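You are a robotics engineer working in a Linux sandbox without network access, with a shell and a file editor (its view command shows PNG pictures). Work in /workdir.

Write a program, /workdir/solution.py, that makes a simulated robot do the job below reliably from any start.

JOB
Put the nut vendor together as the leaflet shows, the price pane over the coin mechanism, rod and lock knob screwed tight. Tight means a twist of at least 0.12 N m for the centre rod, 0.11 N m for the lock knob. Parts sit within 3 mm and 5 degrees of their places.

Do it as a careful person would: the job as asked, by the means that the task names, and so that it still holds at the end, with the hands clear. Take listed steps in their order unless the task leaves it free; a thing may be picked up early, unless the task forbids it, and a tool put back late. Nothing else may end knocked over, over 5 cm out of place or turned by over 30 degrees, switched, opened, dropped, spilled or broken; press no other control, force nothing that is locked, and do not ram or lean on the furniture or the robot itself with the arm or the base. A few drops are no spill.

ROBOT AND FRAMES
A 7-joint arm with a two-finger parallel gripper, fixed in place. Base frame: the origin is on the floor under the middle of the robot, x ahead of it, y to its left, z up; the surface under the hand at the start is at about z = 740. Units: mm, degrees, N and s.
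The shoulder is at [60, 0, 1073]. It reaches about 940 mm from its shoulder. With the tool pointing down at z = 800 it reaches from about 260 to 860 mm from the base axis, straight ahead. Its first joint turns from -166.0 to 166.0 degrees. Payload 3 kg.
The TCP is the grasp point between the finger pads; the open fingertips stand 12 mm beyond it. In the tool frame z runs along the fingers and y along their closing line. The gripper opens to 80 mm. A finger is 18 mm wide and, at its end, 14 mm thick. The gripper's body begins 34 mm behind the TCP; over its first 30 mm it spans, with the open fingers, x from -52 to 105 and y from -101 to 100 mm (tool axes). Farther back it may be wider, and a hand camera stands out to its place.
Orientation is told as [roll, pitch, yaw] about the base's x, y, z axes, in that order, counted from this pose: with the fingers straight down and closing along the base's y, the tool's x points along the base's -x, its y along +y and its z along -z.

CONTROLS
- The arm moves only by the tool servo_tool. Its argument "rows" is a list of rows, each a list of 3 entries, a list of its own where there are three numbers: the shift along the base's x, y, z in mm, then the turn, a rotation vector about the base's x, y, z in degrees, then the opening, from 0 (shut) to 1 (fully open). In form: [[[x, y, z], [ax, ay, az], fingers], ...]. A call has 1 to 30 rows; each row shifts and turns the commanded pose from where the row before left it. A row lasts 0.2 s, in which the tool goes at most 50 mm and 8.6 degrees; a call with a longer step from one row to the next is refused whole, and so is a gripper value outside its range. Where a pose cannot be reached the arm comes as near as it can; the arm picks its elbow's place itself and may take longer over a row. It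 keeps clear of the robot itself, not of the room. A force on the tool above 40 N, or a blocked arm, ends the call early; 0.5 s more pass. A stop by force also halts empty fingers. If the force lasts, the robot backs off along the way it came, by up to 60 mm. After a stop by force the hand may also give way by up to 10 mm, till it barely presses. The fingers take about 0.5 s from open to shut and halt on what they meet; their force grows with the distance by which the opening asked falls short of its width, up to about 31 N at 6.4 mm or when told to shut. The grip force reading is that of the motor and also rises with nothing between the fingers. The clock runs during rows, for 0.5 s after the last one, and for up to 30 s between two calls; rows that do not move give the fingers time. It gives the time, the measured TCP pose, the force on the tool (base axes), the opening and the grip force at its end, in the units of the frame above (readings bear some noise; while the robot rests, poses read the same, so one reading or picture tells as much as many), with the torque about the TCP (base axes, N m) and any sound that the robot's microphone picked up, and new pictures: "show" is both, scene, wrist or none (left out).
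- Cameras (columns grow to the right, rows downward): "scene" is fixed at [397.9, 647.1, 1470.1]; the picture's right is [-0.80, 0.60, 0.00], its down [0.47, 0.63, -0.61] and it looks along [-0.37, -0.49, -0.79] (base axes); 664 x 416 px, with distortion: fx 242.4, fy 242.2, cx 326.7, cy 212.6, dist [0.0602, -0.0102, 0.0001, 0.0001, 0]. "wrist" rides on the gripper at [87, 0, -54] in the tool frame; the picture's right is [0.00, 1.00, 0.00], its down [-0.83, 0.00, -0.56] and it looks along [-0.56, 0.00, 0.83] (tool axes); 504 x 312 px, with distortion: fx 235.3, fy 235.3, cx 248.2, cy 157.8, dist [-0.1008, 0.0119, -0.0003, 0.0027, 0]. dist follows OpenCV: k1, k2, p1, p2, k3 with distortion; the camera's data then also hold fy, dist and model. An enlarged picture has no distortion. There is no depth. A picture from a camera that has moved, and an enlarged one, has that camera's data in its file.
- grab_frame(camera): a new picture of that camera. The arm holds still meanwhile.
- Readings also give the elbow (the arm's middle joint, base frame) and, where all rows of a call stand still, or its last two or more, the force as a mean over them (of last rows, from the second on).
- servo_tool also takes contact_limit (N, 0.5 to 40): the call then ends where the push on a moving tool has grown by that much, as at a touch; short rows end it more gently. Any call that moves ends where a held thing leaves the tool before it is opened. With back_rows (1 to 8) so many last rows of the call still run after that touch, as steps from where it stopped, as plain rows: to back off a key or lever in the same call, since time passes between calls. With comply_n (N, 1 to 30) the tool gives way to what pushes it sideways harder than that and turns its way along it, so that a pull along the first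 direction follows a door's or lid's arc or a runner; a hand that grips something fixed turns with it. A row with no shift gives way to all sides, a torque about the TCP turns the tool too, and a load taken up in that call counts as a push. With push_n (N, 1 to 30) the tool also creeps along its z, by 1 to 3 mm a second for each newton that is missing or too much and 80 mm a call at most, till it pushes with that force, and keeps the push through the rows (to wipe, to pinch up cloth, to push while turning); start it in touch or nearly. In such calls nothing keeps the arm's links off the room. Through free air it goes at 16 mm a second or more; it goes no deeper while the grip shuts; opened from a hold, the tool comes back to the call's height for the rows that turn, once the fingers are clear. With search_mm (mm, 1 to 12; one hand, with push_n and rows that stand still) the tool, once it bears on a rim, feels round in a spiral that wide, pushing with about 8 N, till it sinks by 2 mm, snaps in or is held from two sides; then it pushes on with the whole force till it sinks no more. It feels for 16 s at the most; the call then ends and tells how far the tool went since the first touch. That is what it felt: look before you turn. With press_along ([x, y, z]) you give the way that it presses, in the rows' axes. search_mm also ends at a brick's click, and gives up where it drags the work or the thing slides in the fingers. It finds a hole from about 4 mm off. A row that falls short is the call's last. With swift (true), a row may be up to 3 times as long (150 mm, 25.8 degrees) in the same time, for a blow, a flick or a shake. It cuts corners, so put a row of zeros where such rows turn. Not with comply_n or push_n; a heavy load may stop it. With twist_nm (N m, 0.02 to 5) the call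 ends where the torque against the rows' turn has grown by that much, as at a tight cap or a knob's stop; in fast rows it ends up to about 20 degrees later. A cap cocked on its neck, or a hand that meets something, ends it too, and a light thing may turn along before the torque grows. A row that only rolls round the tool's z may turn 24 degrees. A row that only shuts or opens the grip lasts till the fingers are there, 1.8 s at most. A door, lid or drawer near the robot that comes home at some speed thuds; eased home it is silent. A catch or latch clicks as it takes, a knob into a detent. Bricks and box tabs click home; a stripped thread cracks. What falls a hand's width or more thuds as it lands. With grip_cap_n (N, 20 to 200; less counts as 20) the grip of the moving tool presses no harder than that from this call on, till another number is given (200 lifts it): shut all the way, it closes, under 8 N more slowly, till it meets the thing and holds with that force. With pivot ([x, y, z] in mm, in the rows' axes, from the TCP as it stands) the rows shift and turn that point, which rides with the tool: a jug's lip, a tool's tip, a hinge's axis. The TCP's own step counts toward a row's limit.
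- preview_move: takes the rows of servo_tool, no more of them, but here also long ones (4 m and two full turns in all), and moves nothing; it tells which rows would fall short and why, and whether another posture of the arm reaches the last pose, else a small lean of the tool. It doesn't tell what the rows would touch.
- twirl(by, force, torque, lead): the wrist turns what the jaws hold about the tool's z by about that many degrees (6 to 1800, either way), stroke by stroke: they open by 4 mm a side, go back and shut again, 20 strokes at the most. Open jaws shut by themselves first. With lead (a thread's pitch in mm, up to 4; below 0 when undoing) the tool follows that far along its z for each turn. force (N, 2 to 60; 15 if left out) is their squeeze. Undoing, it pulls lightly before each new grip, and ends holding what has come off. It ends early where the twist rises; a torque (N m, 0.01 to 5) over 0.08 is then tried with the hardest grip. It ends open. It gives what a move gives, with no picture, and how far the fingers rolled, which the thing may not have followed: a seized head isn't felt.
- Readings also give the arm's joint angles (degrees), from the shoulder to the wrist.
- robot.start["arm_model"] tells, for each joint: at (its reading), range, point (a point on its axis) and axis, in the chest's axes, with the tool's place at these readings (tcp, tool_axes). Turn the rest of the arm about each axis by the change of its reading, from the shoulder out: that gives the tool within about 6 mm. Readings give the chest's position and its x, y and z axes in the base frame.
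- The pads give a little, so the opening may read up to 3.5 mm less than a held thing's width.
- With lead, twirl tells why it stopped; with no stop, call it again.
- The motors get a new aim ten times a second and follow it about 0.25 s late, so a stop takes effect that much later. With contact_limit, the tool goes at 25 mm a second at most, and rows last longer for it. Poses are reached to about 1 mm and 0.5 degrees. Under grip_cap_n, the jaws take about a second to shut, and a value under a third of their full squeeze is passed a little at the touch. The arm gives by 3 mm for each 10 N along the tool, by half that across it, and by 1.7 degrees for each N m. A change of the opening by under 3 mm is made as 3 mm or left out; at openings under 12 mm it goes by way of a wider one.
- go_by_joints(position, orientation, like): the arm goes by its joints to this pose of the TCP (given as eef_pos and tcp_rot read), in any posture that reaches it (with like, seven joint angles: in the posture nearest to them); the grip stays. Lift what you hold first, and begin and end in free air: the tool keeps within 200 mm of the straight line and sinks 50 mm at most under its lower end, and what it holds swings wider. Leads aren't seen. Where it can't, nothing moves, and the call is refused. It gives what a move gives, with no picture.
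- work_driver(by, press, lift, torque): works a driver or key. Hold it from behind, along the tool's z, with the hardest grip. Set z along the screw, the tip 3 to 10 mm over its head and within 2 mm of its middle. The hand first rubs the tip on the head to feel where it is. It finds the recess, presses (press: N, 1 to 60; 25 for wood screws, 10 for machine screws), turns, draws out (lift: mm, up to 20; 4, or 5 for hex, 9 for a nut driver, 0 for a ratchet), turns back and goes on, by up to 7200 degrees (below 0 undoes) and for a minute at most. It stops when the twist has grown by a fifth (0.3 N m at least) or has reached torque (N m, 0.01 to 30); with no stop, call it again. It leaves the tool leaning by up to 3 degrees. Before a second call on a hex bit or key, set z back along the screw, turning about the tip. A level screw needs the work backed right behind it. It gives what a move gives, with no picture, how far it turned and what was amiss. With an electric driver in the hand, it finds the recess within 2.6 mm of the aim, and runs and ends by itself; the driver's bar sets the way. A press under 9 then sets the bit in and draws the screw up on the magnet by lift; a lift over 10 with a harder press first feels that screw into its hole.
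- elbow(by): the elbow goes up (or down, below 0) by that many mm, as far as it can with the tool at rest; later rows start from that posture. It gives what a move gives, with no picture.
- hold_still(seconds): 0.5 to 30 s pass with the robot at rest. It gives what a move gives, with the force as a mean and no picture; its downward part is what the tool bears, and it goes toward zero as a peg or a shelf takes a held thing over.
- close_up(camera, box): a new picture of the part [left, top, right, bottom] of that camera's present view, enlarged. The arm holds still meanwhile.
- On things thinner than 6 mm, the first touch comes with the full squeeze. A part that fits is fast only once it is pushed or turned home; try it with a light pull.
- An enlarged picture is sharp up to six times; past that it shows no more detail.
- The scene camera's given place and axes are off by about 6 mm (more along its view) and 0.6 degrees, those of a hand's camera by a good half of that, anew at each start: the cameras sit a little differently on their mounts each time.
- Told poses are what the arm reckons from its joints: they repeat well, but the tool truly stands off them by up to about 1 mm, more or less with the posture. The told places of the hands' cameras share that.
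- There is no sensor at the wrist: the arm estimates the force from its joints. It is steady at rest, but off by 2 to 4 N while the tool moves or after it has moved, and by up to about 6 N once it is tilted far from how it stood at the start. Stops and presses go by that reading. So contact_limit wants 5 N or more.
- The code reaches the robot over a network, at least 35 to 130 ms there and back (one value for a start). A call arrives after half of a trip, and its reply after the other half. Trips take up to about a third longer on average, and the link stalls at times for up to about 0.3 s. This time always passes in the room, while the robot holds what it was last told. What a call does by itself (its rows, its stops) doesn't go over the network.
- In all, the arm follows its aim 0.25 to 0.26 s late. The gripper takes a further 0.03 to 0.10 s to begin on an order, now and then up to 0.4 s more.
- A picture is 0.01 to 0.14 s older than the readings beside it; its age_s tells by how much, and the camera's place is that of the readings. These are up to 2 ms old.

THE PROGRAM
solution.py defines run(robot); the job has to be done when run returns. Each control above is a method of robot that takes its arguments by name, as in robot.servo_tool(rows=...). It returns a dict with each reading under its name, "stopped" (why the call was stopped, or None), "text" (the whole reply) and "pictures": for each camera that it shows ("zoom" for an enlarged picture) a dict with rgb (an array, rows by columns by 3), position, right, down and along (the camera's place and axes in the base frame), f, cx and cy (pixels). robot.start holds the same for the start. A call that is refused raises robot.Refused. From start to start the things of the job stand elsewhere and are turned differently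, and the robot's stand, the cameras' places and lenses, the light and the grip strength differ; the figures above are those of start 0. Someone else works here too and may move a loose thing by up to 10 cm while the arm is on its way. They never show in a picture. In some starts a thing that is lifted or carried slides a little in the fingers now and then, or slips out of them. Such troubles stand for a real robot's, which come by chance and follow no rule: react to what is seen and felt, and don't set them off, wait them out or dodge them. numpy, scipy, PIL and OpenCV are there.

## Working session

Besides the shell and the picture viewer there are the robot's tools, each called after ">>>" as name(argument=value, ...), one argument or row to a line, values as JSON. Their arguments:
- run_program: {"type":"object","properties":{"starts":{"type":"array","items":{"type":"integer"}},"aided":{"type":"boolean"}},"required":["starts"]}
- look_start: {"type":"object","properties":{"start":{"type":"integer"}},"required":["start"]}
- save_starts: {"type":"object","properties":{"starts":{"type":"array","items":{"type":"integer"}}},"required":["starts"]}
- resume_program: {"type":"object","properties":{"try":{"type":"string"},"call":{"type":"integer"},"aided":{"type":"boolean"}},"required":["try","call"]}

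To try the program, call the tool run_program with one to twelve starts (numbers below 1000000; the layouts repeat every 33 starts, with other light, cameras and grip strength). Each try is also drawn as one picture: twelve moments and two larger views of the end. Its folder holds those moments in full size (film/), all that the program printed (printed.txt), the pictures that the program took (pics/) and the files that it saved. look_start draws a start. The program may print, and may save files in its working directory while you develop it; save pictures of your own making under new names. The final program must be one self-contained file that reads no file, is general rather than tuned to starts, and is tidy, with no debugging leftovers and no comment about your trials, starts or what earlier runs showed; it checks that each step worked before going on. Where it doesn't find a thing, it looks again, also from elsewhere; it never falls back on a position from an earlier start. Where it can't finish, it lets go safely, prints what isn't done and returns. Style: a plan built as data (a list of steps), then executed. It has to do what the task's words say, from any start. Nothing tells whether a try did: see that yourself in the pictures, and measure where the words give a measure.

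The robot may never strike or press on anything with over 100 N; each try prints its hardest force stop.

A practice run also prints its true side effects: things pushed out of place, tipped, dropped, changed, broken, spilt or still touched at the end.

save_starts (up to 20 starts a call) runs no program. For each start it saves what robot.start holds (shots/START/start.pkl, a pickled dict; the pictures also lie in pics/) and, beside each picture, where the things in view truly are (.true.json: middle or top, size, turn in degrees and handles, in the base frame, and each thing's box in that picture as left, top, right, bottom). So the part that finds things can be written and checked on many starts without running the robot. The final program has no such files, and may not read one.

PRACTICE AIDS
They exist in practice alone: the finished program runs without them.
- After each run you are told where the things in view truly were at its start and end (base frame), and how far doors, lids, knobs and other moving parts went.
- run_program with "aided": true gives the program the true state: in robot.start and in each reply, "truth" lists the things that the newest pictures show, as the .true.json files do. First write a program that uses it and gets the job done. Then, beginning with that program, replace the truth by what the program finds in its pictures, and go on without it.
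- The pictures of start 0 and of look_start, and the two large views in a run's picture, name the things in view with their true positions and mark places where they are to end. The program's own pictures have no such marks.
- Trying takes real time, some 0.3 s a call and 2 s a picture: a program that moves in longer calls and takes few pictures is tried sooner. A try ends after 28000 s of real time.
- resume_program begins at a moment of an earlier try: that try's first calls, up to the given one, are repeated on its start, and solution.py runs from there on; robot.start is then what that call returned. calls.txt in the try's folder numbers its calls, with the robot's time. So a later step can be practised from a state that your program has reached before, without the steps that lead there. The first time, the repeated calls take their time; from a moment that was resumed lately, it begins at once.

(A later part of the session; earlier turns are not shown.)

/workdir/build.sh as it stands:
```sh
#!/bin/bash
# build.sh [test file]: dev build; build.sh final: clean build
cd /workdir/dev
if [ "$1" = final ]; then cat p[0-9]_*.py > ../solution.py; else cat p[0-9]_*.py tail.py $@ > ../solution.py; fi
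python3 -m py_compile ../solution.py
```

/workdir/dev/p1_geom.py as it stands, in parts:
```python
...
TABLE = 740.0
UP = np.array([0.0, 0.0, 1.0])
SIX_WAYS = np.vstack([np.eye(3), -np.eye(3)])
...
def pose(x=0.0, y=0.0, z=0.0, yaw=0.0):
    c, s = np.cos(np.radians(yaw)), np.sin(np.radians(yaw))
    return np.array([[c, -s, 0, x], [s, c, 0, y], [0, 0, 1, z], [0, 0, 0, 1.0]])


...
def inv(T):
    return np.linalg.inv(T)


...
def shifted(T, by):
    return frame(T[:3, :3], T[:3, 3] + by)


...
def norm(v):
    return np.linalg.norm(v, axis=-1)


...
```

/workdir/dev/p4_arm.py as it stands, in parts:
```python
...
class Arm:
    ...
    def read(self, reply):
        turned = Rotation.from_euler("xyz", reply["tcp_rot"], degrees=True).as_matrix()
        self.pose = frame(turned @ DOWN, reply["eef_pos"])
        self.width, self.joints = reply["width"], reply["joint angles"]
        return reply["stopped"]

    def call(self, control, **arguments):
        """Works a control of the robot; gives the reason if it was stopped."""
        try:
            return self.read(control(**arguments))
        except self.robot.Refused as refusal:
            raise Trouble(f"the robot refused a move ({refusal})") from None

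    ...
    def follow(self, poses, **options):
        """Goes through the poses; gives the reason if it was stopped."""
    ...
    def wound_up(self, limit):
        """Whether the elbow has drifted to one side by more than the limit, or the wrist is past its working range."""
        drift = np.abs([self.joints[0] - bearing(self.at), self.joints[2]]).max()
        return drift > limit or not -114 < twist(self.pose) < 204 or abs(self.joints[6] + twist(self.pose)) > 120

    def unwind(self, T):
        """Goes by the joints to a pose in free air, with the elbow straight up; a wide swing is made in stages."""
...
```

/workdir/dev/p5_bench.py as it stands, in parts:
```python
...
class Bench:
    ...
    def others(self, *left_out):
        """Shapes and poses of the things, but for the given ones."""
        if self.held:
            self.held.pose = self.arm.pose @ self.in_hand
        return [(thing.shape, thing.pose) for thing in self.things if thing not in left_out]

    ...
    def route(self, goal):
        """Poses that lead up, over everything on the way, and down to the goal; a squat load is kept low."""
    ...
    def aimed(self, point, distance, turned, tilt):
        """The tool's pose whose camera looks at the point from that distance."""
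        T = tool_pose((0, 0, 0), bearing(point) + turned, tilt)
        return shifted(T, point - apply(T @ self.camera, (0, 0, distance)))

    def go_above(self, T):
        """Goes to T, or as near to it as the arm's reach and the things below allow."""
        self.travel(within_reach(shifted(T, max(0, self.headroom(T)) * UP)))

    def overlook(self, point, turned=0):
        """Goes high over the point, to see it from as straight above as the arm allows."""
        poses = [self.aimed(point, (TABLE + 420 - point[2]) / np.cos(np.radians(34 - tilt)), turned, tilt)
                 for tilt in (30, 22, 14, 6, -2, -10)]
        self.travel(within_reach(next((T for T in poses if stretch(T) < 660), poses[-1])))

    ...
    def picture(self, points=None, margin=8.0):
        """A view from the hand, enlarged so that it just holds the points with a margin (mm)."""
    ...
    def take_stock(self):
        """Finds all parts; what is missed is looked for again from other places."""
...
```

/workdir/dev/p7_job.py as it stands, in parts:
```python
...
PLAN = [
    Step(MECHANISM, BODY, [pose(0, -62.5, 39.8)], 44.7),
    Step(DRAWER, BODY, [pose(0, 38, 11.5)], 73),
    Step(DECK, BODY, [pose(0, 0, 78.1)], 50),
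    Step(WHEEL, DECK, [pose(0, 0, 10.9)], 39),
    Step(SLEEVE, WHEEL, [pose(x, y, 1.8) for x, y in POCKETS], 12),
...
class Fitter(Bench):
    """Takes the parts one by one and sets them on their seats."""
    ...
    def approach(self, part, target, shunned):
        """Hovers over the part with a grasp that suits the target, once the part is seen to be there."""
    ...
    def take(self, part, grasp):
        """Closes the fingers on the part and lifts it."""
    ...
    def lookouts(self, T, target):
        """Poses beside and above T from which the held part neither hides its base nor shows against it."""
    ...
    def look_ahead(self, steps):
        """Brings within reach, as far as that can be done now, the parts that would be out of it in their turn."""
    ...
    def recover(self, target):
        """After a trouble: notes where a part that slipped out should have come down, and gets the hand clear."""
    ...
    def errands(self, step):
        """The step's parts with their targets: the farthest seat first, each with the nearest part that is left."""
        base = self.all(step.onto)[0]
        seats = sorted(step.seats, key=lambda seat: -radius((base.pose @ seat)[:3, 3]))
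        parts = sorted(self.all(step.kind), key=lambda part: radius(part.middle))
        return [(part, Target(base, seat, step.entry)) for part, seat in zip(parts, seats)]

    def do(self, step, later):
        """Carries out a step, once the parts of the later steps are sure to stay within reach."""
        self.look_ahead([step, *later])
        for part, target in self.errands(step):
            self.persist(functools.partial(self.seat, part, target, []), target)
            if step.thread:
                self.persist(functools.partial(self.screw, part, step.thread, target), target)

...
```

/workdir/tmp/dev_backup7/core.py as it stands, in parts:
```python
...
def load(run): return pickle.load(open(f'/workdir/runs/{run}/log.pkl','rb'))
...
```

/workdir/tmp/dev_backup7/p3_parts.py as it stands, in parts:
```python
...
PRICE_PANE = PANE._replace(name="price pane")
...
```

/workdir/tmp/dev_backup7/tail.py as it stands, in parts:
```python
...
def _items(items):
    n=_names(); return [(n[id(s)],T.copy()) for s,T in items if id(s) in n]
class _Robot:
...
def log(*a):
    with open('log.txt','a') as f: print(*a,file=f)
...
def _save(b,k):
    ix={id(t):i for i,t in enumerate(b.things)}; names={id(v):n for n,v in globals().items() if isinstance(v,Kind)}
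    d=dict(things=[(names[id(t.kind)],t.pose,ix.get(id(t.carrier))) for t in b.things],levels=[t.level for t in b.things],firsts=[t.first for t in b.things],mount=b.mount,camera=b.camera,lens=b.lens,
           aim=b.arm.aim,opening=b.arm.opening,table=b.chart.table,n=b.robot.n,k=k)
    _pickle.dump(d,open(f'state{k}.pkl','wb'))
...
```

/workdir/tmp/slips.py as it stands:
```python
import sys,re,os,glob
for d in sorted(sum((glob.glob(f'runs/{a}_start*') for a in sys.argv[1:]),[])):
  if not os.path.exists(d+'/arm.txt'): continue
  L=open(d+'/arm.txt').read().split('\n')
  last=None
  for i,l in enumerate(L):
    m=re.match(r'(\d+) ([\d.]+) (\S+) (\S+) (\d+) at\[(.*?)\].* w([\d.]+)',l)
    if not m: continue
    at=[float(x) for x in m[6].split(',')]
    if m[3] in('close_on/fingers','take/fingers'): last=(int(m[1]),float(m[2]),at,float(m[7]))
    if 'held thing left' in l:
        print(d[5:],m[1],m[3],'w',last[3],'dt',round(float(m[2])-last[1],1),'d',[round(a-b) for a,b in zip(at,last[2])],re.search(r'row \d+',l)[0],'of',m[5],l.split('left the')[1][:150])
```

View /workdir/tmp/m.png

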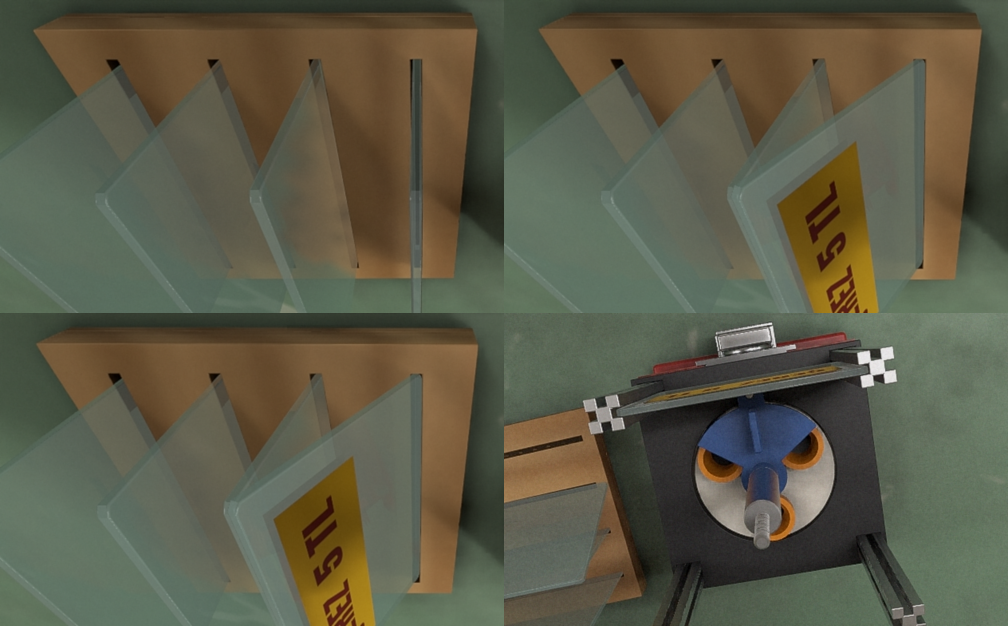

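View /workdir/runs/043_start77/film/11_1041s.png

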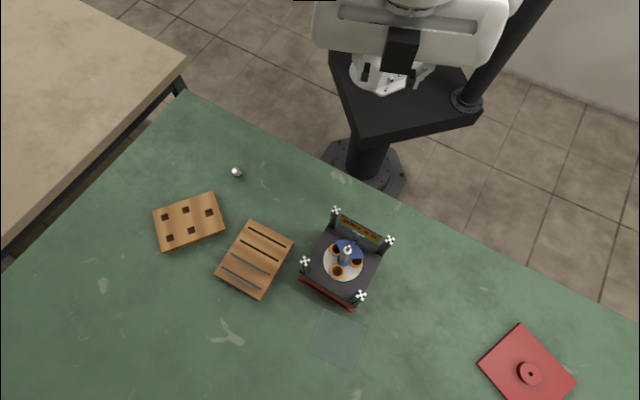

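```bash
cd /workdir; cat > dev/t_pdrop.py <<'E'
def _pane_drop(b,part,target,rng):
    "practice only: lets go of a pane on its way to the vendor"
    g=b.approach(part,target,[])
    if not g: return False
    b.take(part,g); a=b.arm
    above=shifted(target.pose@pose(yaw=g.turn),(target.entry+20)*UP)@inv(b.in_hand)
    if a.wound_up(80): b.unwind()
    poses=b.route(b.lookouts(above,target)[0])
    s=25+np.cumsum(norm(np.diff([a.aim[:3,3]]+[p[:3,3] for p in poses],axis=0)))
    dist=rng.uniform(60,110) if rng.random()<0.35 else rng.uniform(110,s[-1])
    k=min(int(np.searchsorted(s,dist)),len(poses)-1); poses=(poses+[poses[-1]]*3)[:k+3]
    if k>26: a.follow(poses[:k-20]); poses=poses[k-20:]; k=20
    rows=a.rows(poses)
    for r in rows[k:]: r[2]=(g.grip.width+6)/80
    a.call(b.robot.servo_tool,rows=rows); a.aim=a.pose; a.opening=g.grip.width+6
    log('DROP',part.kind.name,'after',round(dist),'of',round(s[-1]),'moved',(poses[k][:3,3]-(b.home.pose@g.tool)[:3,3]).round())
    return True
def run(robot):
    b=Fitter(_Robot(robot)); b.take_stock(); rng=np.random.default_rng(int(robot.start['pictures']['wrist']['f']*1000))
    try:
        for k in range(8):
            _save(b,k); b.do(PLAN[k]._replace(thread=None),PLAN[k+1:])
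        b.look_ahead(PLAN[8:])
    except Trouble as e: print('GAVE UP',e); return
    _save(b,8); log(f'STEP 8 after call {b.robot.n}')
    for j,(part,target) in enumerate([*b.errands(PLAN[8]),*b.errands(PLAN[9])]):
        try:
            if not _pane_drop(b,part,target,rng): continue
            b.gripped=1000; b.recover(target); _save(b,20+j); n=b.robot.n
            rep=robot.grab_frame(camera='scene'); b.robot.n+=1; cv2.imwrite(f'scene{j}.png',rep['pictures']['scene']['rgb'][:,:,::-1])
            truth=[t for t in rep.get('truth',[]) if 'pane' in str(t.get('name',t))]
            middle=np.r_[part.middle[:2],TABLE+(60 if part.carrier else 20)]; views=[]
            for turned in (0,90):
                b.overlook(middle,turned); views.append(b.picture().n)
            old=[t.middle for t in b.things if t is not part and t.shape.clear]
            new=max(truth,key=lambda t:min([norm(np.array(t['middle'])-o) for o in old+_gone]+[999]),default=None)
            if new is not None: middle=np.array(new['middle'])+np.r_[rng.normal(0,8,2),0]; _gone.append(np.array(new['middle']))
            around=middle+80*SIX_WAYS; b.overlook(middle); views.append(b.picture(around).n)
            for turned in (0,90):
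                b.go_above(b.aimed(middle,300,turned,0)); views.append(b.picture(around).n)
            with open('drops.pkl','ab') as f: _pickle.dump(dict(j=j,n=n,views=views,truth=truth,new=new,belief=part.pose,home=bool(part.carrier),others=_items(b.others(part)),price=part.kind is PRICE_PANE,middle=middle),f)
            log('RESULT',j,n,part.middle.round(),new)
        except Trouble as e:
            log('SKIP',j,e); b.recover(target)
        b.held=None; b.things.remove(part)
_gone=[]
E
./build.sh t_pdrop.py; python3 - <<'E'
import json,glob
f=sorted(glob.glob('/workdir/shots/0/pics/*.true.json'))[0]; d=json.load(open(f)); print(type(d)); print([t for t in (d if isinstance(d,list) else list(d.values())[0]) if 'pane' in str(t)][:1])
E
```

```text
<class 'dict'>Traceback (most recent call last):
  File "<stdin>", line 2, in <module>
TypeError: 'float' object is not iterable
```

```bash
cd /workdir; python3 - <<'E'
import json,glob
f=sorted(glob.glob('/workdir/shots/0/pics/*.true.json'))[0]; d=json.load(open(f)); print({k:(v if not isinstance(v,list) else [t for t in v if 'pane' in str(t)][:1]) for k,v in d.items()})
E
grep -rn "truth" dev/*.py | head -5
```

```text
{'time_s': 0.0, 'things': [{'name': 'clear pane', 'centre': [792.0, 310.0, 791.0], 'size': [102.0, 3.0, 93.0], 'yaw': -25.0, 'tilt': 2, 'foot_top_z': [745.0, 838.0], 'box': [40, 387, 125, 405]}]}
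dev/t_pdrop.py:31:            truth=[t for t in rep.get('truth',[]) if 'pane' in str(t.get('name',t))]
dev/t_pdrop.py:36:            new=max(truth,key=lambda t:min([norm(np.array(t['middle'])-o) for o in old+_gone]+[999]),default=None)
dev/t_pdrop.py:41:            with open('drops.pkl','ab') as f: _pickle.dump(dict(j=j,n=n,views=views,truth=truth,new=new,belief=part.pose,home=bool(part.carrier),others=_items(b.others(part)),price=part.kind is PRICE_PANE,middle=middle),f)
```

```bash
cd /workdir; sed -i "s/\['middle'\]/['centre']/g" dev/t_pdrop.py; python3 - <<'E'
f='/workdir/dev/t_pdrop.py'; s=open(f).read()
s=s.replace("truth=[t for t in rep.get('truth',[]) if 'pane' in str(t.get('name',t))]","truth=rep.get('truth',[]); truth=[t for t in (truth['things'] if isinstance(truth,dict) else truth) if 'pane' in t['name'] and 'rack' not in t['name']]")
open(f,'w').write(s)
E
./build.sh t_pdrop.py
```

```text
(no output)
```

>>> run_program(
  starts=[0,1,2,4,6,9,12,13,17,18],
  aided=true,
)

```text
start 0: the program ran to its end; ended at 754 s after 437 calls; force stops 0; side effects: none; picture: runs/044_start0/film.png
truly, at the start (base frame, mm): coin drawer middle [486.0, 70.0, 775.0], turned 26.0 degrees; coin mechanism middle [433.0, 140.0, 762.0], turned 10.0 degrees; hopper deck middle [479.0, 472.0, 761.0], turned 42.0 degrees; portion wheel middle [345.0, 214.0, 752.0], turned 84.0 degrees; portion sleeve middle [262.0, 326.0, 750.0], turned 3.0 degrees; portion sleeve middle [184.0, 451.0, 750.0], turned 163.0 degrees; portion sleeve middle [439.0, 605.0, 750.0], turned -40.0 degrees; chute cover middle [307.0, 405.0, 750.0], turned -18.0 degrees; corner post middle [755.0, -18.0, 800.0], turned -76.0 degrees; corner post middle [769.0, -72.0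, 800.0], turned -76.0 degrees; corner post middle [804.0, -6.0, 800.0], turned -76.0 degrees; corner post middle [817.0, -60.0, 800.0], turned -76.0 degrees; clear pane middle [792.0, 310.0, 791.0], turned -25.0 degrees; clear pane middle [777.0, 278.0, 791.0], turned -25.0 degrees; clear pane middle [762.0, 245.0, 791.0], turned -25.0 degrees; price pane middle [746.0, 212.0, 791.0], turned -25.0 degrees
truly, at the end (base frame, mm): hopper deck middle [531.0, 262.0, 840.0], turned -45.0 degrees; portion wheel middle [531.0, 261.0, 841.0], turned 76.0 degrees; portion sleeve middle [549.0, 280.0, 841.0], turned -31.0 degrees; portion sleeve middle [538.0, 236.0, 841.0], turned 159.0 degrees; portion sleeve middle [505.0, 268.0, 841.0], turned -119.0 degrees; chute cover middle [517.0, 248.0, 863.0], turned -44.0 degrees; corner post middle [608.0, 262.0, 884.0], turned -45.0 degrees; corner post middle [530.0, 339.0, 884.0], turned -45.0 degrees; corner post middle [531.0, 185.0, 884.0], turned -45.0 degrees; corner post middle [454.0, 262.0, 884.0], turned -45.0 degrees; clear pane middle [613.0, 337.0, 748.0], turned -45.0 degrees; clear pane middle [769.0, 256.0, 800.0], turned -25.0 degrees; clear pane middle [760.0, 240.0, 791.0], turned -25.0 degrees; price pane middle [746.0, 207.0, 791.0], turned -25.0 degrees; vendor lid middle [284.0, 633.0, 751.0], turned -28.0 degrees; centre rod middle [530.0, 262.0, 917.0], turned -47.0 degrees

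start 1: the program ran to its end; ended at 854 s after 481 calls; force stops 0; side effects: none; picture: runs/044_start1/film.png
truly, at the start (base frame, mm): coin drawer middle [562.0, 200.0, 775.0], turned -48.0 degrees; coin mechanism middle [711.0, 473.0, 762.0], turned -175.0 degrees; hopper deck middle [427.0, 585.0, 761.0], turned -49.0 degrees; portion wheel middle [366.0, 351.0, 752.0], turned 26.0 degrees; portion sleeve middle [176.0, 644.0, 750.0], turned 72.0 degrees; portion sleeve middle [292.0, 431.0, 750.0], turned -143.0 degrees; portion sleeve middle [355.0, 495.0, 750.0], turned 118.0 degrees; chute cover middle [261.0, 509.0, 750.0], turned 128.0 degrees; corner post middle [807.0, 163.0, 800.0], turned -61.0 degrees; corner post middle [834.0, 114.0, 800.0], turned -61.0 degrees; corner post middle [851.0, 187.0, 800.0], turned -61.0 degrees; corner post middle [878.0, 138.0, 800.0], turned -61.0 degrees; clear pane middle [687.0, 344.0, 791.0], turned -29.0 degrees; clear pane middle [670.0, 312.0, 791.0], turned -29.0 degrees; clear pane middle [652.0, 281.0, 791.0], turned -29.0 degrees; price pane middle [635.0, 249.0, 791.0], turned -29.0 degrees
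truly, at the end (base frame, mm): hopper deck middle [531.0, 403.0, 840.0], turned -45.0 degrees; portion wheel middle [530.0, 403.0, 841.0], turned 75.0 degrees; portion sleeve middle [505.0, 410.0, 841.0], turned 2.0 degrees; portion sleeve middle [549.0, 422.0, 841.0], turned -163.0 degrees; portion sleeve middle [537.0, 378.0, 841.0], turned 128.0 degrees; chute cover middle [517.0, 390.0, 863.0], turned -45.0 degrees; corner post middle [608.0, 403.0, 884.0], turned -45.0 degrees; corner post middle [531.0, 480.0, 884.0], turned -45.0 degrees; corner post middle [530.0, 326.0, 884.0], turned -45.0 degrees; corner post middle [454.0, 403.0, 884.0], turned -45.0 degrees; clear pane middle [634.0, 484.0, 741.0], turned -37.0 degrees; clear pane middle [671.0, 313.0, 791.0], turned -29.0 degrees; clear pane middle [650.0, 279.0, 791.0], turned -29.0 degrees; price pane middle [633.0, 246.0, 791.0], turned -29.0 degrees; vendor lid middle [266.0, 746.0, 751.0], turned 137.0 degrees; centre rod middle [530.0, 403.0, 917.0], turned -32.0 degrees

start 2: the program ran to its end; ended at 687 s after 417 calls; force stops 0; side effects: none; picture: runs/044_start2/film.png
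truly, at the start (base frame, mm): coin drawer middle [844.0, 381.0, 775.0], turned -62.0 degrees; coin mechanism middle [641.0, -45.0, 762.0], turned -2.0 degrees; hopper deck middle [501.0, 476.0, 761.0], turned -144.0 degrees; portion wheel middle [326.0, 302.0, 752.0], turned 50.0 degrees; portion sleeve middle [348.0, 465.0, 750.0], turned -132.0 degrees; portion sleeve middle [163.0, 446.0, 750.0], turned -113.0 degrees; portion sleeve middle [150.0, 560.0, 750.0], turned -8.0 degrees; chute cover middle [264.0, 409.0, 750.0], turned 56.0 degrees; corner post middle [791.0, 0.0, 800.0], turned -26.0 degrees; corner post middle [841.0, -24.0, 800.0], turned -26.0 degrees; corner post middle [812.0, 45.0, 800.0], turned -26.0 degrees; corner post middle [863.0, 21.0, 800.0], turned -26.0 degrees; clear pane middle [734.0, 184.0, 791.0], turned -43.0 degrees; clear pane middle [710.0, 157.0, 791.0], turned -43.0 degrees; clear pane middle [685.0, 131.0, 791.0], turned -43.0 degrees; price pane middle [660.0, 105.0, 791.0], turned -43.0 degrees
truly, at the end (base frame, mm): coin mechanism middle [521.0, 252.0, 802.0], turned -45.0 degrees; hopper deck middle [566.0, 297.0, 840.0], turned -45.0 degrees; portion wheel middle [566.0, 298.0, 841.0], turned 75.0 degrees; portion sleeve middle [573.0, 273.0, 841.0], turned -127.0 degrees; portion sleeve middle [585.0, 316.0, 841.0], turned -147.0 degrees; portion sleeve middle [541.0, 305.0, 841.0], turned -89.0 degrees; chute cover middle [552.0, 284.0, 863.0], turned -45.0 degrees; corner post middle [643.0, 297.0, 884.0], turned 45.0 degrees; corner post middle [566.0, 220.0, 884.0], turned 46.0 degrees; corner post middle [566.0, 375.0, 884.0], turned 45.0 degrees; corner post middle [489.0, 297.0, 884.0], turned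 -134.0 degrees; clear pane middle [734.0, 186.0, 791.0], turned -43.0 degrees; clear pane middle [711.0, 156.0, 791.0], turned -43.0 degrees; clear pane middle [686.0, 130.0, 791.0], turned -43.0 degrees; price pane middle [684.0, 128.0, 806.0], turned -43.0 degrees; vendor lid middle [322.0, 610.0, 751.0], turned -158.0 degrees

start 4: the program ran to its end; ended at 223 s after 100 calls; force stops 0; side effects: none; picture: runs/044_start4/film.png
truly, at the start (base frame, mm): coin drawer middle [642.0, -119.0, 775.0], turned -106.0 degrees; coin mechanism middle [895.0, 72.0, 762.0], turned -44.0 degrees; hopper deck middle [508.0, 328.0, 761.0], turned -43.0 degrees; portion wheel middle [386.0, 104.0, 752.0], turned -92.0 degrees; portion sleeve middle [125.0, 379.0, 750.0], turned 18.0 degrees; portion sleeve middle [324.0, 286.0, 750.0], turned -130.0 degrees; portion sleeve middle [451.0, 235.0, 750.0], turned 23.0 degrees; chute cover middle [237.0, 410.0, 750.0], turned 44.0 degrees; corner post middle [820.0, -65.0, 800.0], turned -24.0 degrees; corner post middle [871.0, -88.0, 800.0], turned -24.0 degrees; corner post middle [841.0, -19.0, 800.0], turned -24.0 degrees; corner post middle [892.0, -42.0, 800.0], turned -24.0 degrees; clear pane middle [743.0, 107.0, 791.0], turned -48.0 degrees; clear pane middle [716.0, 83.0, 791.0], turned -48.0 degrees; clear pane middle [689.0, 59.0, 791.0], turned -48.0 degrees; price pane middle [662.0, 35.0, 791.0], turned -48.0 degrees
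truly, at the end (base frame, mm): coin drawer middle [642.0, -119.0, 775.0], turned -106.0 degrees; coin mechanism middle [961.0, 33.0, 762.0], turned -43.0 degrees; hopper deck middle [508.0, 328.0, 761.0], turned -43.0 degrees; portion wheel middle [386.0, 104.0, 752.0], turned -92.0 degrees; portion sleeve middle [125.0, 379.0, 750.0], turned 18.0 degrees; portion sleeve middle [324.0, 286.0, 750.0], turned -130.0 degrees; portion sleeve middle [451.0, 235.0, 750.0], turned 23.0 degrees; chute cover middle [237.0, 410.0, 750.0], turned 44.0 degrees; corner post middle [820.0, -65.0, 800.0], turned -24.0 degrees; corner post middle [871.0, -88.0, 800.0], turned -24.0 degrees; corner post middle [841.0, -19.0, 800.0], turned -24.0 degrees; corner post middle [892.0, -42.0, 800.0], turned -24.0 degrees; clear pane middle [743.0, 107.0, 791.0], turned -48.0 degrees; clear pane middle [716.0, 83.0, 791.0], turned -48.0 degrees; clear pane middle [689.0, 59.0, 791.0], turned -48.0 degrees; price pane middle [662.0, 35.0, 791.0], turned -48.0 degrees
GAVE UP there is no way to grasp the coin mechanism

start 6: the program ran to its end; ended at 1862 s after 832 calls; force stops 0; side effects: none; picture: runs/044_start6/film.png
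truly, at the start (base frame, mm): coin drawer middle [431.0, -363.0, 775.0], turned -55.0 degrees; coin mechanism middle [319.0, -450.0, 762.0], turned -32.0 degrees; hopper deck middle [591.0, 53.0, 761.0], turned 179.0 degrees; portion wheel middle [303.0, -227.0, 752.0], turned 6.0 degrees; portion sleeve middle [437.0, 14.0, 750.0], turned -106.0 degrees; portion sleeve middle [392.0, 124.0, 750.0], turned 16.0 degrees; portion sleeve middle [404.0, 200.0, 750.0], turned 123.0 degrees; chute cover middle [278.0, 322.0, 750.0], turned 171.0 degrees; corner post middle [510.0, -493.0, 800.0], turned -92.0 degrees; corner post middle [508.0, -549.0, 800.0], turned -92.0 degrees; corner post middle [560.0, -495.0, 800.0], turned -92.0 degrees; corner post middle [558.0, -551.0, 800.0], turned -92.0 degrees; clear pane middle [668.0, -332.0, 791.0], turned -96.0 degrees; clear pane middle [632.0, -328.0, 791.0], turned -96.0 degrees; clear pane middle [596.0, -325.0, 791.0], turned -96.0 degrees; price pane middle [560.0, -321.0, 791.0], turned -96.0 degrees
truly, at the end (base frame, mm): coin drawer middle [487.0, -308.0, 760.0], turned -64.0 degrees; coin mechanism middle [397.0, -140.0, 802.0], turned -90.0 degrees; hopper deck middle [591.0, 53.0, 761.0], turned 179.0 degrees; portion wheel middle [303.0, -227.0, 752.0], turned 6.0 degrees; portion sleeve middle [437.0, 14.0, 750.0], turned -106.0 degrees; portion sleeve middle [392.0, 124.0, 750.0], turned 16.0 degrees; portion sleeve middle [404.0, 200.0, 750.0], turned 123.0 degrees; chute cover middle [278.0, 322.0, 750.0], turned 171.0 degrees; corner post middle [510.0, -493.0, 800.0], turned -92.0 degrees; corner post middle [508.0, -549.0, 800.0], turned -92.0 degrees; corner post middle [560.0, -495.0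, 800.0], turned -92.0 degrees; corner post middle [558.0, -551.0, 800.0], turned -92.0 degrees; clear pane middle [668.0, -332.0, 791.0], turned -96.0 degrees; clear pane middle [632.0, -328.0, 791.0], turned -96.0 degrees; clear pane middle [596.0, -325.0, 791.0], turned -96.0 degrees; price pane middle [560.0, -321.0, 791.0], turned -96.0 degrees
GAVE UP the coin drawer cannot be found

start 9: the program ran to its end; ended at 720 s after 421 calls; force stops 0; side effects: none; picture: runs/044_start9/film.png
truly, at the start (base frame, mm): coin drawer middle [627.0, 26.0, 775.0], turned 21.0 degrees; coin mechanism middle [490.0, 99.0, 762.0], turned 9.0 degrees; hopper deck middle [258.0, 646.0, 761.0], turned -147.0 degrees; portion wheel middle [154.0, 524.0, 752.0], turned 116.0 degrees; portion sleeve middle [79.0, 479.0, 750.0], turned 111.0 degrees; portion sleeve middle [-9.0, 564.0, 750.0], turned -41.0 degrees; portion sleeve middle [-53.0, 680.0, 750.0], turned 164.0 degrees; chute cover middle [-46.0, 826.0, 750.0], turned -36.0 degrees; corner post middle [693.0, 357.0, 800.0], turned -58.0 degrees; corner post middle [722.0, 309.0, 800.0], turned -58.0 degrees; corner post middle [735.0, 383.0, 800.0], turned -58.0 degrees; corner post middle [765.0, 335.0, 800.0], turned -58.0 degrees; clear pane middle [568.0, 421.0, 791.0], turned -47.0 degrees; clear pane middle [541.0, 397.0, 791.0], turned -47.0 degrees; clear pane middle [515.0, 372.0, 791.0], turned -47.0 degrees; price pane middle [488.0, 348.0, 791.0], turned -47.0 degrees
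truly, at the end (base frame, mm): hopper deck middle [319.0, 474.0, 840.0], turned -45.0 degrees; portion wheel middle [318.0, 474.0, 841.0], turned 75.0 degrees; portion sleeve middle [337.0, 493.0, 841.0], turned 86.0 degrees; portion sleeve middle [293.0, 481.0, 841.0], turned -121.0 degrees; portion sleeve middle [326.0, 449.0, 841.0], turned 155.0 degrees; chute cover middle [304.0, 460.0, 863.0], turned -45.0 degrees; corner post middle [319.0, 551.0, 884.0], turned -45.0 degrees; corner post middle [396.0, 474.0, 884.0], turned -45.0 degrees; corner post middle [242.0, 474.0, 884.0], turned -45.0 degrees; corner post middle [318.0, 397.0, 884.0], turned -45.0 degrees; clear pane middle [496.0, 483.0, 754.0], turned 28.0 degrees; clear pane middle [539.0, 392.0, 791.0], turned -47.0 degrees; clear pane middle [512.0, 368.0, 791.0], turned -47.0 degrees; price pane middle [485.0, 343.0, 791.0], turned -47.0 degrees; vendor lid middle [115.0, 763.0, 751.0], turned 19.0 degrees; centre rod middle [318.0, 474.0, 917.0], turned -2.0 degrees

start 12: the program ran to its end; ended at 826 s after 481 calls; force stops 0; side effects: none; picture: runs/044_start12/film.png
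truly, at the start (base frame, mm): coin drawer middle [394.0, -662.0, 775.0], turned 170.0 degrees; coin mechanism middle [56.0, -827.0, 762.0], turned -161.0 degrees; hopper deck middle [516.0, -373.0, 761.0], turned 96.0 degrees; portion wheel middle [259.0, -148.0, 752.0], turned 164.0 degrees; portion sleeve middle [156.0, -257.0, 750.0], turned -119.0 degrees; portion sleeve middle [425.0, 19.0, 750.0], turned 2.0 degrees; portion sleeve middle [366.0, -19.0, 750.0], turned -57.0 degrees; chute cover middle [450.0, -117.0, 750.0], turned -57.0 degrees; corner post middle [55.0, -617.0, 800.0], turned -133.0 degrees; corner post middle [17.0, -658.0, 800.0], turned -133.0 degrees; corner post middle [92.0, -651.0, 800.0], turned -133.0 degrees; corner post middle [53.0, -692.0, 800.0], turned -133.0 degrees; clear pane middle [205.0, -560.0, 791.0], turned -129.0 degrees; clear pane middle [177.0, -537.0, 791.0], turned -129.0 degrees; clear pane middle [149.0, -514.0, 791.0], turned -129.0 degrees; price pane middle [121.0, -492.0, 791.0], turned -129.0 degrees
truly, at the end (base frame, mm): hopper deck middle [262.0, -389.0, 840.0], turned -135.0 degrees; portion wheel middle [262.0, -389.0, 841.0], turned 105.0 degrees; portion sleeve middle [281.0, -407.0, 841.0], turned -125.0 degrees; portion sleeve middle [269.0, -364.0, 841.0], turned -98.0 degrees; portion sleeve middle [237.0, -396.0, 841.0], turned -37.0 degrees; chute cover middle [248.0, -375.0, 863.0], turned -135.0 degrees; corner post middle [262.0, -467.0, 884.0], turned -45.0 degrees; corner post middle [184.0, -390.0, 884.0], turned -45.0 degrees; corner post middle [339.0, -389.0, 884.0], turned -135.0 degrees; corner post middle [261.0, -312.0, 884.0], turned -45.0 degrees; clear pane middle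 [344.0, -558.0, 741.0], turned 155.0 degrees; clear pane middle [172.0, -534.0, 791.0], turned -129.0 degrees; clear pane middle [146.0, -512.0, 792.0], turned -129.0 degrees; price pane middle [116.0, -488.0, 791.0], turned -129.0 degrees; vendor lid middle [593.0, -176.0, 751.0], turned -136.0 degrees; centre rod middle [262.0, -389.0, 917.0], turned -105.0 degrees

start 13: the program ran to its end; ended at 789 s after 511 calls; force stops 0; side effects: none; picture: runs/044_start13/film.png
truly, at the start (base frame, mm): coin drawer middle [536.0, 5.0, 775.0], turned -39.0 degrees; coin mechanism middle [774.0, -243.0, 762.0], turned -179.0 degrees; hopper deck middle [634.0, 393.0, 761.0], turned -43.0 degrees; portion wheel middle [383.0, 139.0, 752.0], turned 63.0 degrees; portion sleeve middle [189.0, 461.0, 750.0], turned 101.0 degrees; portion sleeve middle [374.0, 258.0, 750.0], turned -179.0 degrees; portion sleeve middle [580.0, 496.0, 750.0], turned 52.0 degrees; chute cover middle [234.0, 391.0, 750.0], turned 60.0 degrees; corner post middle [796.0, -45.0, 800.0], turned -69.0 degrees; corner post middle [816.0, -98.0, 800.0], turned -69.0 degrees; corner post middle [843.0, -28.0, 800.0], turned -69.0 degrees; corner post middle [863.0, -80.0, 800.0], turned -69.0 degrees; clear pane middle [768.0, 138.0, 791.0], turned -57.0 degrees; clear pane middle [738.0, 119.0, 791.0], turned -57.0 degrees; clear pane middle [708.0, 99.0, 791.0], turned -57.0 degrees; price pane middle [678.0, 79.0, 791.0], turned -57.0 degrees
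truly, at the end (base frame, mm): hopper deck middle [565.0, 226.0, 840.0], turned -45.0 degrees; portion wheel middle [566.0, 226.0, 841.0], turned 76.0 degrees; portion sleeve middle [573.0, 201.0, 841.0], turned 99.0 degrees; portion sleeve middle [583.0, 245.0, 841.0], turned 168.0 degrees; portion sleeve middle [541.0, 232.0, 841.0], turned -3.0 degrees; chute cover middle [552.0, 213.0, 863.0], turned -44.0 degrees; corner post middle [643.0, 227.0, 884.0], turned -45.0 degrees; corner post middle [565.0, 304.0, 884.0], turned -45.0 degrees; corner post middle [566.0, 150.0, 884.0], turned -45.0 degrees; corner post middle [488.0, 226.0, 884.0], turned -45.0 degrees; clear pane middle [928.0, 208.0, 741.0], turned 98.0 degrees; clear pane middle [720.0, 105.0, 799.0], turned -57.0 degrees; clear pane middle [703.0, 96.0, 791.0], turned -57.0 degrees; price pane middle [678.0, 81.0, 791.0], turned -57.0 degrees; vendor lid middle [295.0, 554.0, 751.0], turned 71.0 degrees; centre rod middle [566.0, 226.0, 917.0], turned -46.0 degrees

start 17: the program ran to its end; ended at 730 s after 436 calls; force stops 0; side effects: none; picture: runs/044_start17/film.png
truly, at the start (base frame, mm): coin drawer middle [642.0, -156.0, 775.0], turned -167.0 degrees; coin mechanism middle [921.0, 79.0, 762.0], turned 112.0 degrees; hopper deck middle [375.0, 435.0, 761.0], turned -176.0 degrees; portion wheel middle [592.0, 381.0, 752.0], turned 74.0 degrees; portion sleeve middle [290.0, 328.0, 750.0], turned -105.0 degrees; portion sleeve middle [250.0, 239.0, 750.0], turned -142.0 degrees; portion sleeve middle [64.0, 454.0, 750.0], turned 149.0 degrees; chute cover middle [194.0, 344.0, 750.0], turned 39.0 degrees; corner post middle [732.0, 9.0, 800.0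], turned -57.0 degrees; corner post middle [762.0, -39.0, 800.0], turned -57.0 degrees; corner post middle [774.0, 36.0, 800.0], turned -57.0 degrees; corner post middle [804.0, -12.0, 800.0], turned -57.0 degrees; clear pane middle [630.0, 166.0, 791.0], turned -46.0 degrees; clear pane middle [604.0, 141.0, 791.0], turned -46.0 degrees; clear pane middle [578.0, 116.0, 791.0], turned -46.0 degrees; price pane middle [552.0, 91.0, 791.0], turned -46.0 degrees
truly, at the end (base frame, mm): hopper deck middle [460.0, 262.0, 840.0], turned -45.0 degrees; portion wheel middle [460.0, 262.0, 841.0], turned 75.0 degrees; portion sleeve middle [467.0, 237.0, 841.0], turned -50.0 degrees; portion sleeve middle [479.0, 280.0, 841.0], turned -162.0 degrees; portion sleeve middle [435.0, 268.0, 841.0], turned 65.0 degrees; chute cover middle [446.0, 249.0, 863.0], turned -44.0 degrees; corner post middle [537.0, 262.0, 884.0], turned -45.0 degrees; corner post middle [460.0, 339.0, 884.0], turned -45.0 degrees; corner post middle [461.0, 185.0, 884.0], turned -45.0 degrees; corner post middle [383.0, 261.0, 884.0], turned -45.0 degrees; clear pane middle [563.0, 378.0, 741.0], turned -40.0 degrees; clear pane middle [605.0, 139.0, 792.0], turned -46.0 degrees; clear pane middle [576.0, 115.0, 791.0], turned -46.0 degrees; price pane middle [550.0, 86.0, 791.0], turned -46.0 degrees; vendor lid middle [196.0, 648.0, 751.0], turned 58.0 degrees; centre rod middle [460.0, 262.0, 917.0], turned -12.0 degrees

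start 18: the program ran to its end; ended at 728 s after 427 calls; force stops 0; side effects: none; picture: runs/044_start18/film.png
truly, at the start (base frame, mm): coin drawer middle [433.0, 202.0, 775.0], turned 111.0 degrees; coin mechanism middle [681.0, -7.0, 762.0], turned -105.0 degrees; hopper deck middle [395.0, 516.0, 761.0], turned -104.0 degrees; portion wheel middle [326.0, 344.0, 752.0], turned 104.0 degrees; portion sleeve middle [224.0, 633.0, 750.0], turned 102.0 degrees; portion sleeve middle [182.0, 695.0, 750.0], turned 81.0 degrees; portion sleeve middle [164.0, 607.0, 750.0], turned 109.0 degrees; chute cover middle [234.0, 469.0, 750.0], turned 63.0 degrees; corner post middle [796.0, 125.0, 800.0], turned -51.0 degrees; corner post middle [831.0, 81.0, 800.0], turned -51.0 degrees; corner post middle [835.0, 156.0, 800.0], turned -51.0 degrees; corner post middle [870.0, 112.0, 800.0], turned -51.0 degrees; clear pane middle [715.0, 267.0, 791.0], turned -42.0 degrees; clear pane middle [691.0, 240.0, 791.0], turned -42.0 degrees; clear pane middle [667.0, 213.0, 791.0], turned -42.0 degrees; price pane middle [643.0, 186.0, 791.0], turned -42.0 degrees
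truly, at the end (base frame, mm): coin mechanism middle [486.0, 288.0, 802.0], turned -45.0 degrees; hopper deck middle [531.0, 333.0, 840.0], turned -45.0 degrees; portion wheel middle [531.0, 333.0, 841.0], turned 75.0 degrees; portion sleeve middle [538.0, 307.0, 841.0], turned 108.0 degrees; portion sleeve middle [506.0, 339.0, 841.0], turned 11.0 degrees; portion sleeve middle [549.0, 351.0, 841.0], turned 54.0 degrees; chute cover middle [517.0, 319.0, 863.0], turned -45.0 degrees; corner post middle [608.0, 333.0, 884.0], turned -45.0 degrees; corner post middle [531.0, 410.0, 884.0], turned -45.0 degrees; corner post middle [531.0, 256.0, 884.0], turned -45.0 degrees; corner post middle [454.0, 333.0, 884.0], turned -45.0 degrees; clear pane middle [695.0, 452.0, 741.0], turned -130.0 degrees; clear pane middle [690.0, 240.0, 792.0], turned -42.0 degrees; clear pane middle [665.0, 212.0, 791.0], turned -42.0 degrees; price pane middle [612.0, 147.0, 754.0], turned -42.0 degrees; vendor lid middle [321.0, 708.0, 751.0], turned 41.0 degrees
```

```bash
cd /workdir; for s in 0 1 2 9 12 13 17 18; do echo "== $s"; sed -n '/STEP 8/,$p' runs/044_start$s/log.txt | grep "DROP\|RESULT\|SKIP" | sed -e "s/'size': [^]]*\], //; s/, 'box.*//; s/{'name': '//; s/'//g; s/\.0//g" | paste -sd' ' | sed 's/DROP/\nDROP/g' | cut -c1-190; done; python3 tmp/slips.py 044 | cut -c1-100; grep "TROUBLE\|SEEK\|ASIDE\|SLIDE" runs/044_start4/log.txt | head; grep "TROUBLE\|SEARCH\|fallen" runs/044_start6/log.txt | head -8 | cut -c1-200
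```

```text
== 0

DROP price pane after 147 of 573 moved [ -0.   1. 172.] RESULT 0 368 [745. 211. 792.] price pane, centre: [746, 207, 791], yaw: -25, tilt: 5, foot_top_z: [745, 838]} 
DROP clear pane after 76 of 397 moved [ -0.  -1. 101.] RESULT 1 387 [761. 243. 792.] clear pane, centre: [760, 240, 791], yaw: -25, tilt: 5, foot_top_z: [745, 838]} 
DROP clear pane after 194 of 405 moved [ -0.  -0. 202.] RESULT 2 406 [776. 276. 791.] clear pane, centre: [769, 256, 800], yaw: -25, tilt: 27, foot_top_z: [756, 843]} 
DROP clear pane after 361 of 549 moved [-145.   30.  213.] RESULT 3 426 [612. 342. 786.] clear pane, centre: [613, 337, 748], yaw: -45, tilt: 82, foot_top_z: [740, 756]}
== 1

DROP price pane after 134 of 407 moved [ -0.   1. 139.] RESULT 0 412 [635. 247. 792.] price pane, centre: [633, 247, 792], yaw: -29, tilt: 2, foot_top_z: [745, 838]} 
DROP clear pane after 76 of 425 moved [ -0.  -1. 101.] RESULT 1 431 [652. 278. 792.] clear pane, centre: [650, 280, 791], yaw: -29, tilt: 0, foot_top_z: [745, 838]} 
DROP clear pane after 160 of 285 moved [  0.   0. 178.] RESULT 2 450 [669. 310. 792.] clear pane, centre: [671, 313, 791], yaw: -29, tilt: 5, foot_top_z: [745, 838]} 
DROP clear pane after 355 of 539 moved [-94.  70. 245.] RESULT 3 470 [561. 429. 786.] clear pane, centre: [634, 484, 741], yaw: -37, tilt: 90, foot_top_z: [740, 743]}
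== 2

DROP price pane after 135 of 418 moved [ -0.   0. 139.] RESULT 0 362 [659. 103. 792.] price pane, centre: [675, 120, 802], yaw: -43, tilt: 26, foot_top_z: [760, 845]} SKIP 1 the fingers did 
DROP clear pane after 76 of 313 moved [ -0.  -0. 101.] RESULT 2 387 [708. 156. 792.] clear pane, centre: [711, 156, 791], yaw: -43, tilt: 3, foot_top_z: [745, 838]} 
DROP clear pane after 243 of 579 moved [ -0.  -0. 245.] RESULT 3 406 [720. 197. 786.] clear pane, centre: [734, 186, 791], yaw: -43, tilt: 5, foot_top_z: [745, 838]}
== 9

DROP price pane after 145 of 543 moved [  0.   0. 171.] RESULT 0 350 [486. 347. 792.] price pane, centre: [486, 343, 791], yaw: -47, tilt: 5, foot_top_z: [745, 838]} 
DROP clear pane after 76 of 458 moved [-0. -0. 99.] RESULT 1 370 [513. 371. 792.] clear pane, centre: [512, 368, 791], yaw: -47, tilt: 5, foot_top_z: [745, 838]} 
DROP clear pane after 242 of 576 moved [  0.   1. 244.] RESULT 2 390 [525. 408. 786.] clear pane, centre: [543, 397, 791], yaw: -47, tilt: 5, foot_top_z: [745, 838]} 
DROP clear pane after 289 of 423 moved [-51.  -0. 245.] RESULT 3 410 [493. 420. 786.] clear pane, centre: [496, 483, 754], yaw: 28, tilt: 78, foot_top_z: [740, 769]}
== 12

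DROP price pane after 133 of 401 moved [ -0.  -0. 138.] RESULT 0 411 [ 120. -490.  792.] price pane, centre: [117, -488, 791], yaw: -129, tilt: 5, foot_top_z: [745, 838]} 
DROP clear pane after 76 of 406 moved [ -0.   1. 101.] RESULT 1 430 [ 148. -512.  792.] clear pane, centre: [146, -512, 792], yaw: -129, tilt: 2, foot_top_z: [745, 838]} 
DROP clear pane after 161 of 290 moved [  1.   1. 175.] RESULT 2 449 [ 176. -535.  792.] clear pane, centre: [172, -534, 791], yaw: -129, tilt: 5, foot_top_z: [745, 838]} 
DROP clear pane after 362 of 551 moved [ 77. 101. 244.] RESULT 3 470 [ 297. -426.  786.] clear pane, centre: [344, -558, 741], yaw: 155, tilt: 90, foot_top_z: [740, 743]}
== 13

DROP price pane after 134 of 412 moved [ -0.   0. 138.] RESULT 0 443 [677.  79. 792.] price pane, centre: [678, 81, 791], yaw: -57, tilt: 5, foot_top_z: [745, 838]} 
DROP clear pane after 76 of 426 moved [  1.   0. 101.] RESULT 1 462 [707.  99. 792.] clear pane, centre: [707, 99, 792], yaw: -57, tilt: 1, foot_top_z: [745, 838]} 
DROP clear pane after 170 of 320 moved [ -0.   0. 176.] RESULT 2 481 [737. 119. 792.] clear pane, centre: [720, 105, 799], yaw: -57, tilt: 27, foot_top_z: [756, 841]} 
DROP clear pane after 387 of 595 moved [-124.   98.  246.] RESULT 3 500 [614. 254. 786.] clear pane, centre: [928, 208, 741], yaw: 98, tilt: 90, foot_top_z: [740, 743]}
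== 17

DROP price pane after 134 of 406 moved [  0.   1. 138.] RESULT 0 368 [551.  90. 791.] price pane, centre: [549, 86, 791], yaw: -46, tilt: 5, foot_top_z: [745, 838]} 
DROP clear pane after 76 of 436 moved [ -1.   0. 101.] RESULT 1 387 [577. 114. 792.] clear pane, centre: [576, 115, 791], yaw: -46, tilt: 0, foot_top_z: [745, 838]} 
DROP clear pane after 164 of 301 moved [ -0.  -1. 175.] RESULT 2 406 [603. 139. 792.] clear pane, centre: [605, 139, 792], yaw: -46, tilt: 1, foot_top_z: [745, 838]} 
DROP clear pane after 374 of 571 moved [-105.  101.  246.] RESULT 3 425 [495. 285. 786.] clear pane, centre: [563, 378, 741], yaw: -40, tilt: 90, foot_top_z: [740, 743]}
== 18

DROP price pane after 134 of 411 moved [  0.   1. 139.] RESULT 0 359 [640. 183. 792.] price pane, centre: [612, 147, 754], yaw: -42, tilt: 106, foot_top_z: [740, 768]} 
DROP clear pane after 76 of 417 moved [ -0.  -0. 100.] RESULT 1 378 [665. 210. 792.] clear pane, centre: [665, 212, 791], yaw: -42, tilt: 0, foot_top_z: [745, 838]} 
DROP clear pane after 165 of 303 moved [ -1.  -0. 176.] RESULT 2 397 [689. 237. 792.] clear pane, centre: [690, 240, 791], yaw: -42, tilt: 2, foot_top_z: [745, 838]} 
DROP clear pane after 371 of 567 moved [-116.   84.  245.] RESULT 3 416 [566. 362. 786.] clear pane, centre: [695, 452, 741], yaw: -130, tilt: 90, foot_top_z: [740, 743]}
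044_start1 61 insert/travel w 8.2 dt 7.8 d [-107, -50, 108] row 24 of 30  tool; the commanded pose i
044_start6 99 insert/travel w 3.5 dt 4.1 d [36, 75, 105] row 8 of 14  tool; the commanded pose is no
  #76 seek SEEK coin mechanism [961.  32. 762.]
TROUBLE there is no way to grasp the coin mechanism
TROUBLE there is no way to grasp the coin mechanism
TROUBLE there is no way to grasp the coin mechanism
TROUBLE there is no way to grasp the coin mechanism
TROUBLE there is no way to grasp the coin mechanism
TROUBLE the arm was stopped on its way (stopped in row 8: the held thing left the tool; the commanded pose is now the measured one)
    103 match_fallen ? 0.30/337 at [ 481.  -308.3  739.8] 115.8 d [ 14.88 -22.29  -0.21] [  0.   -0.  115.8]
    fallen 103 DRAWER 0 0.00/1472 lean 2 [ 473.4 -313.2   36.8] place [ 466. -286.    0.]
    115 match_fallen ? 0.15/545 at [ 442.7 -770.1  740. ] 179.9 d [-17.3  -30.15  -0.01] [  0.   -0.  179.9]
    fallen 115 DRAWER 0 0.21/1512 lean 5 [ 438.2 -768.2   44.1] place [ 460. -740.    0.]
    121 match_fallen ? 0.13/506 at [ 313.  -738.8  740. ] 179.8 d [-15.01   1.17  -0.01] [  0.    0.  179.8]
    fallen 121 DRAWER 0 0.21/1398 lean -1 [ 288.5 -772.3   36.2] place [ 328. -740.    0.]
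    127 match_fallen ? 0.43/418 at [ 248.7 -210.6  740. ] 90.0 d [  0.67 -26.64  -0.  ] [ 0.  0. 90.]
```

```bash
cd /workdir; ./build.sh final; cp solution.py tmp/final_v1.py; grep -c "log(\|pickle\|open(" solution.py
```

```text
1
```

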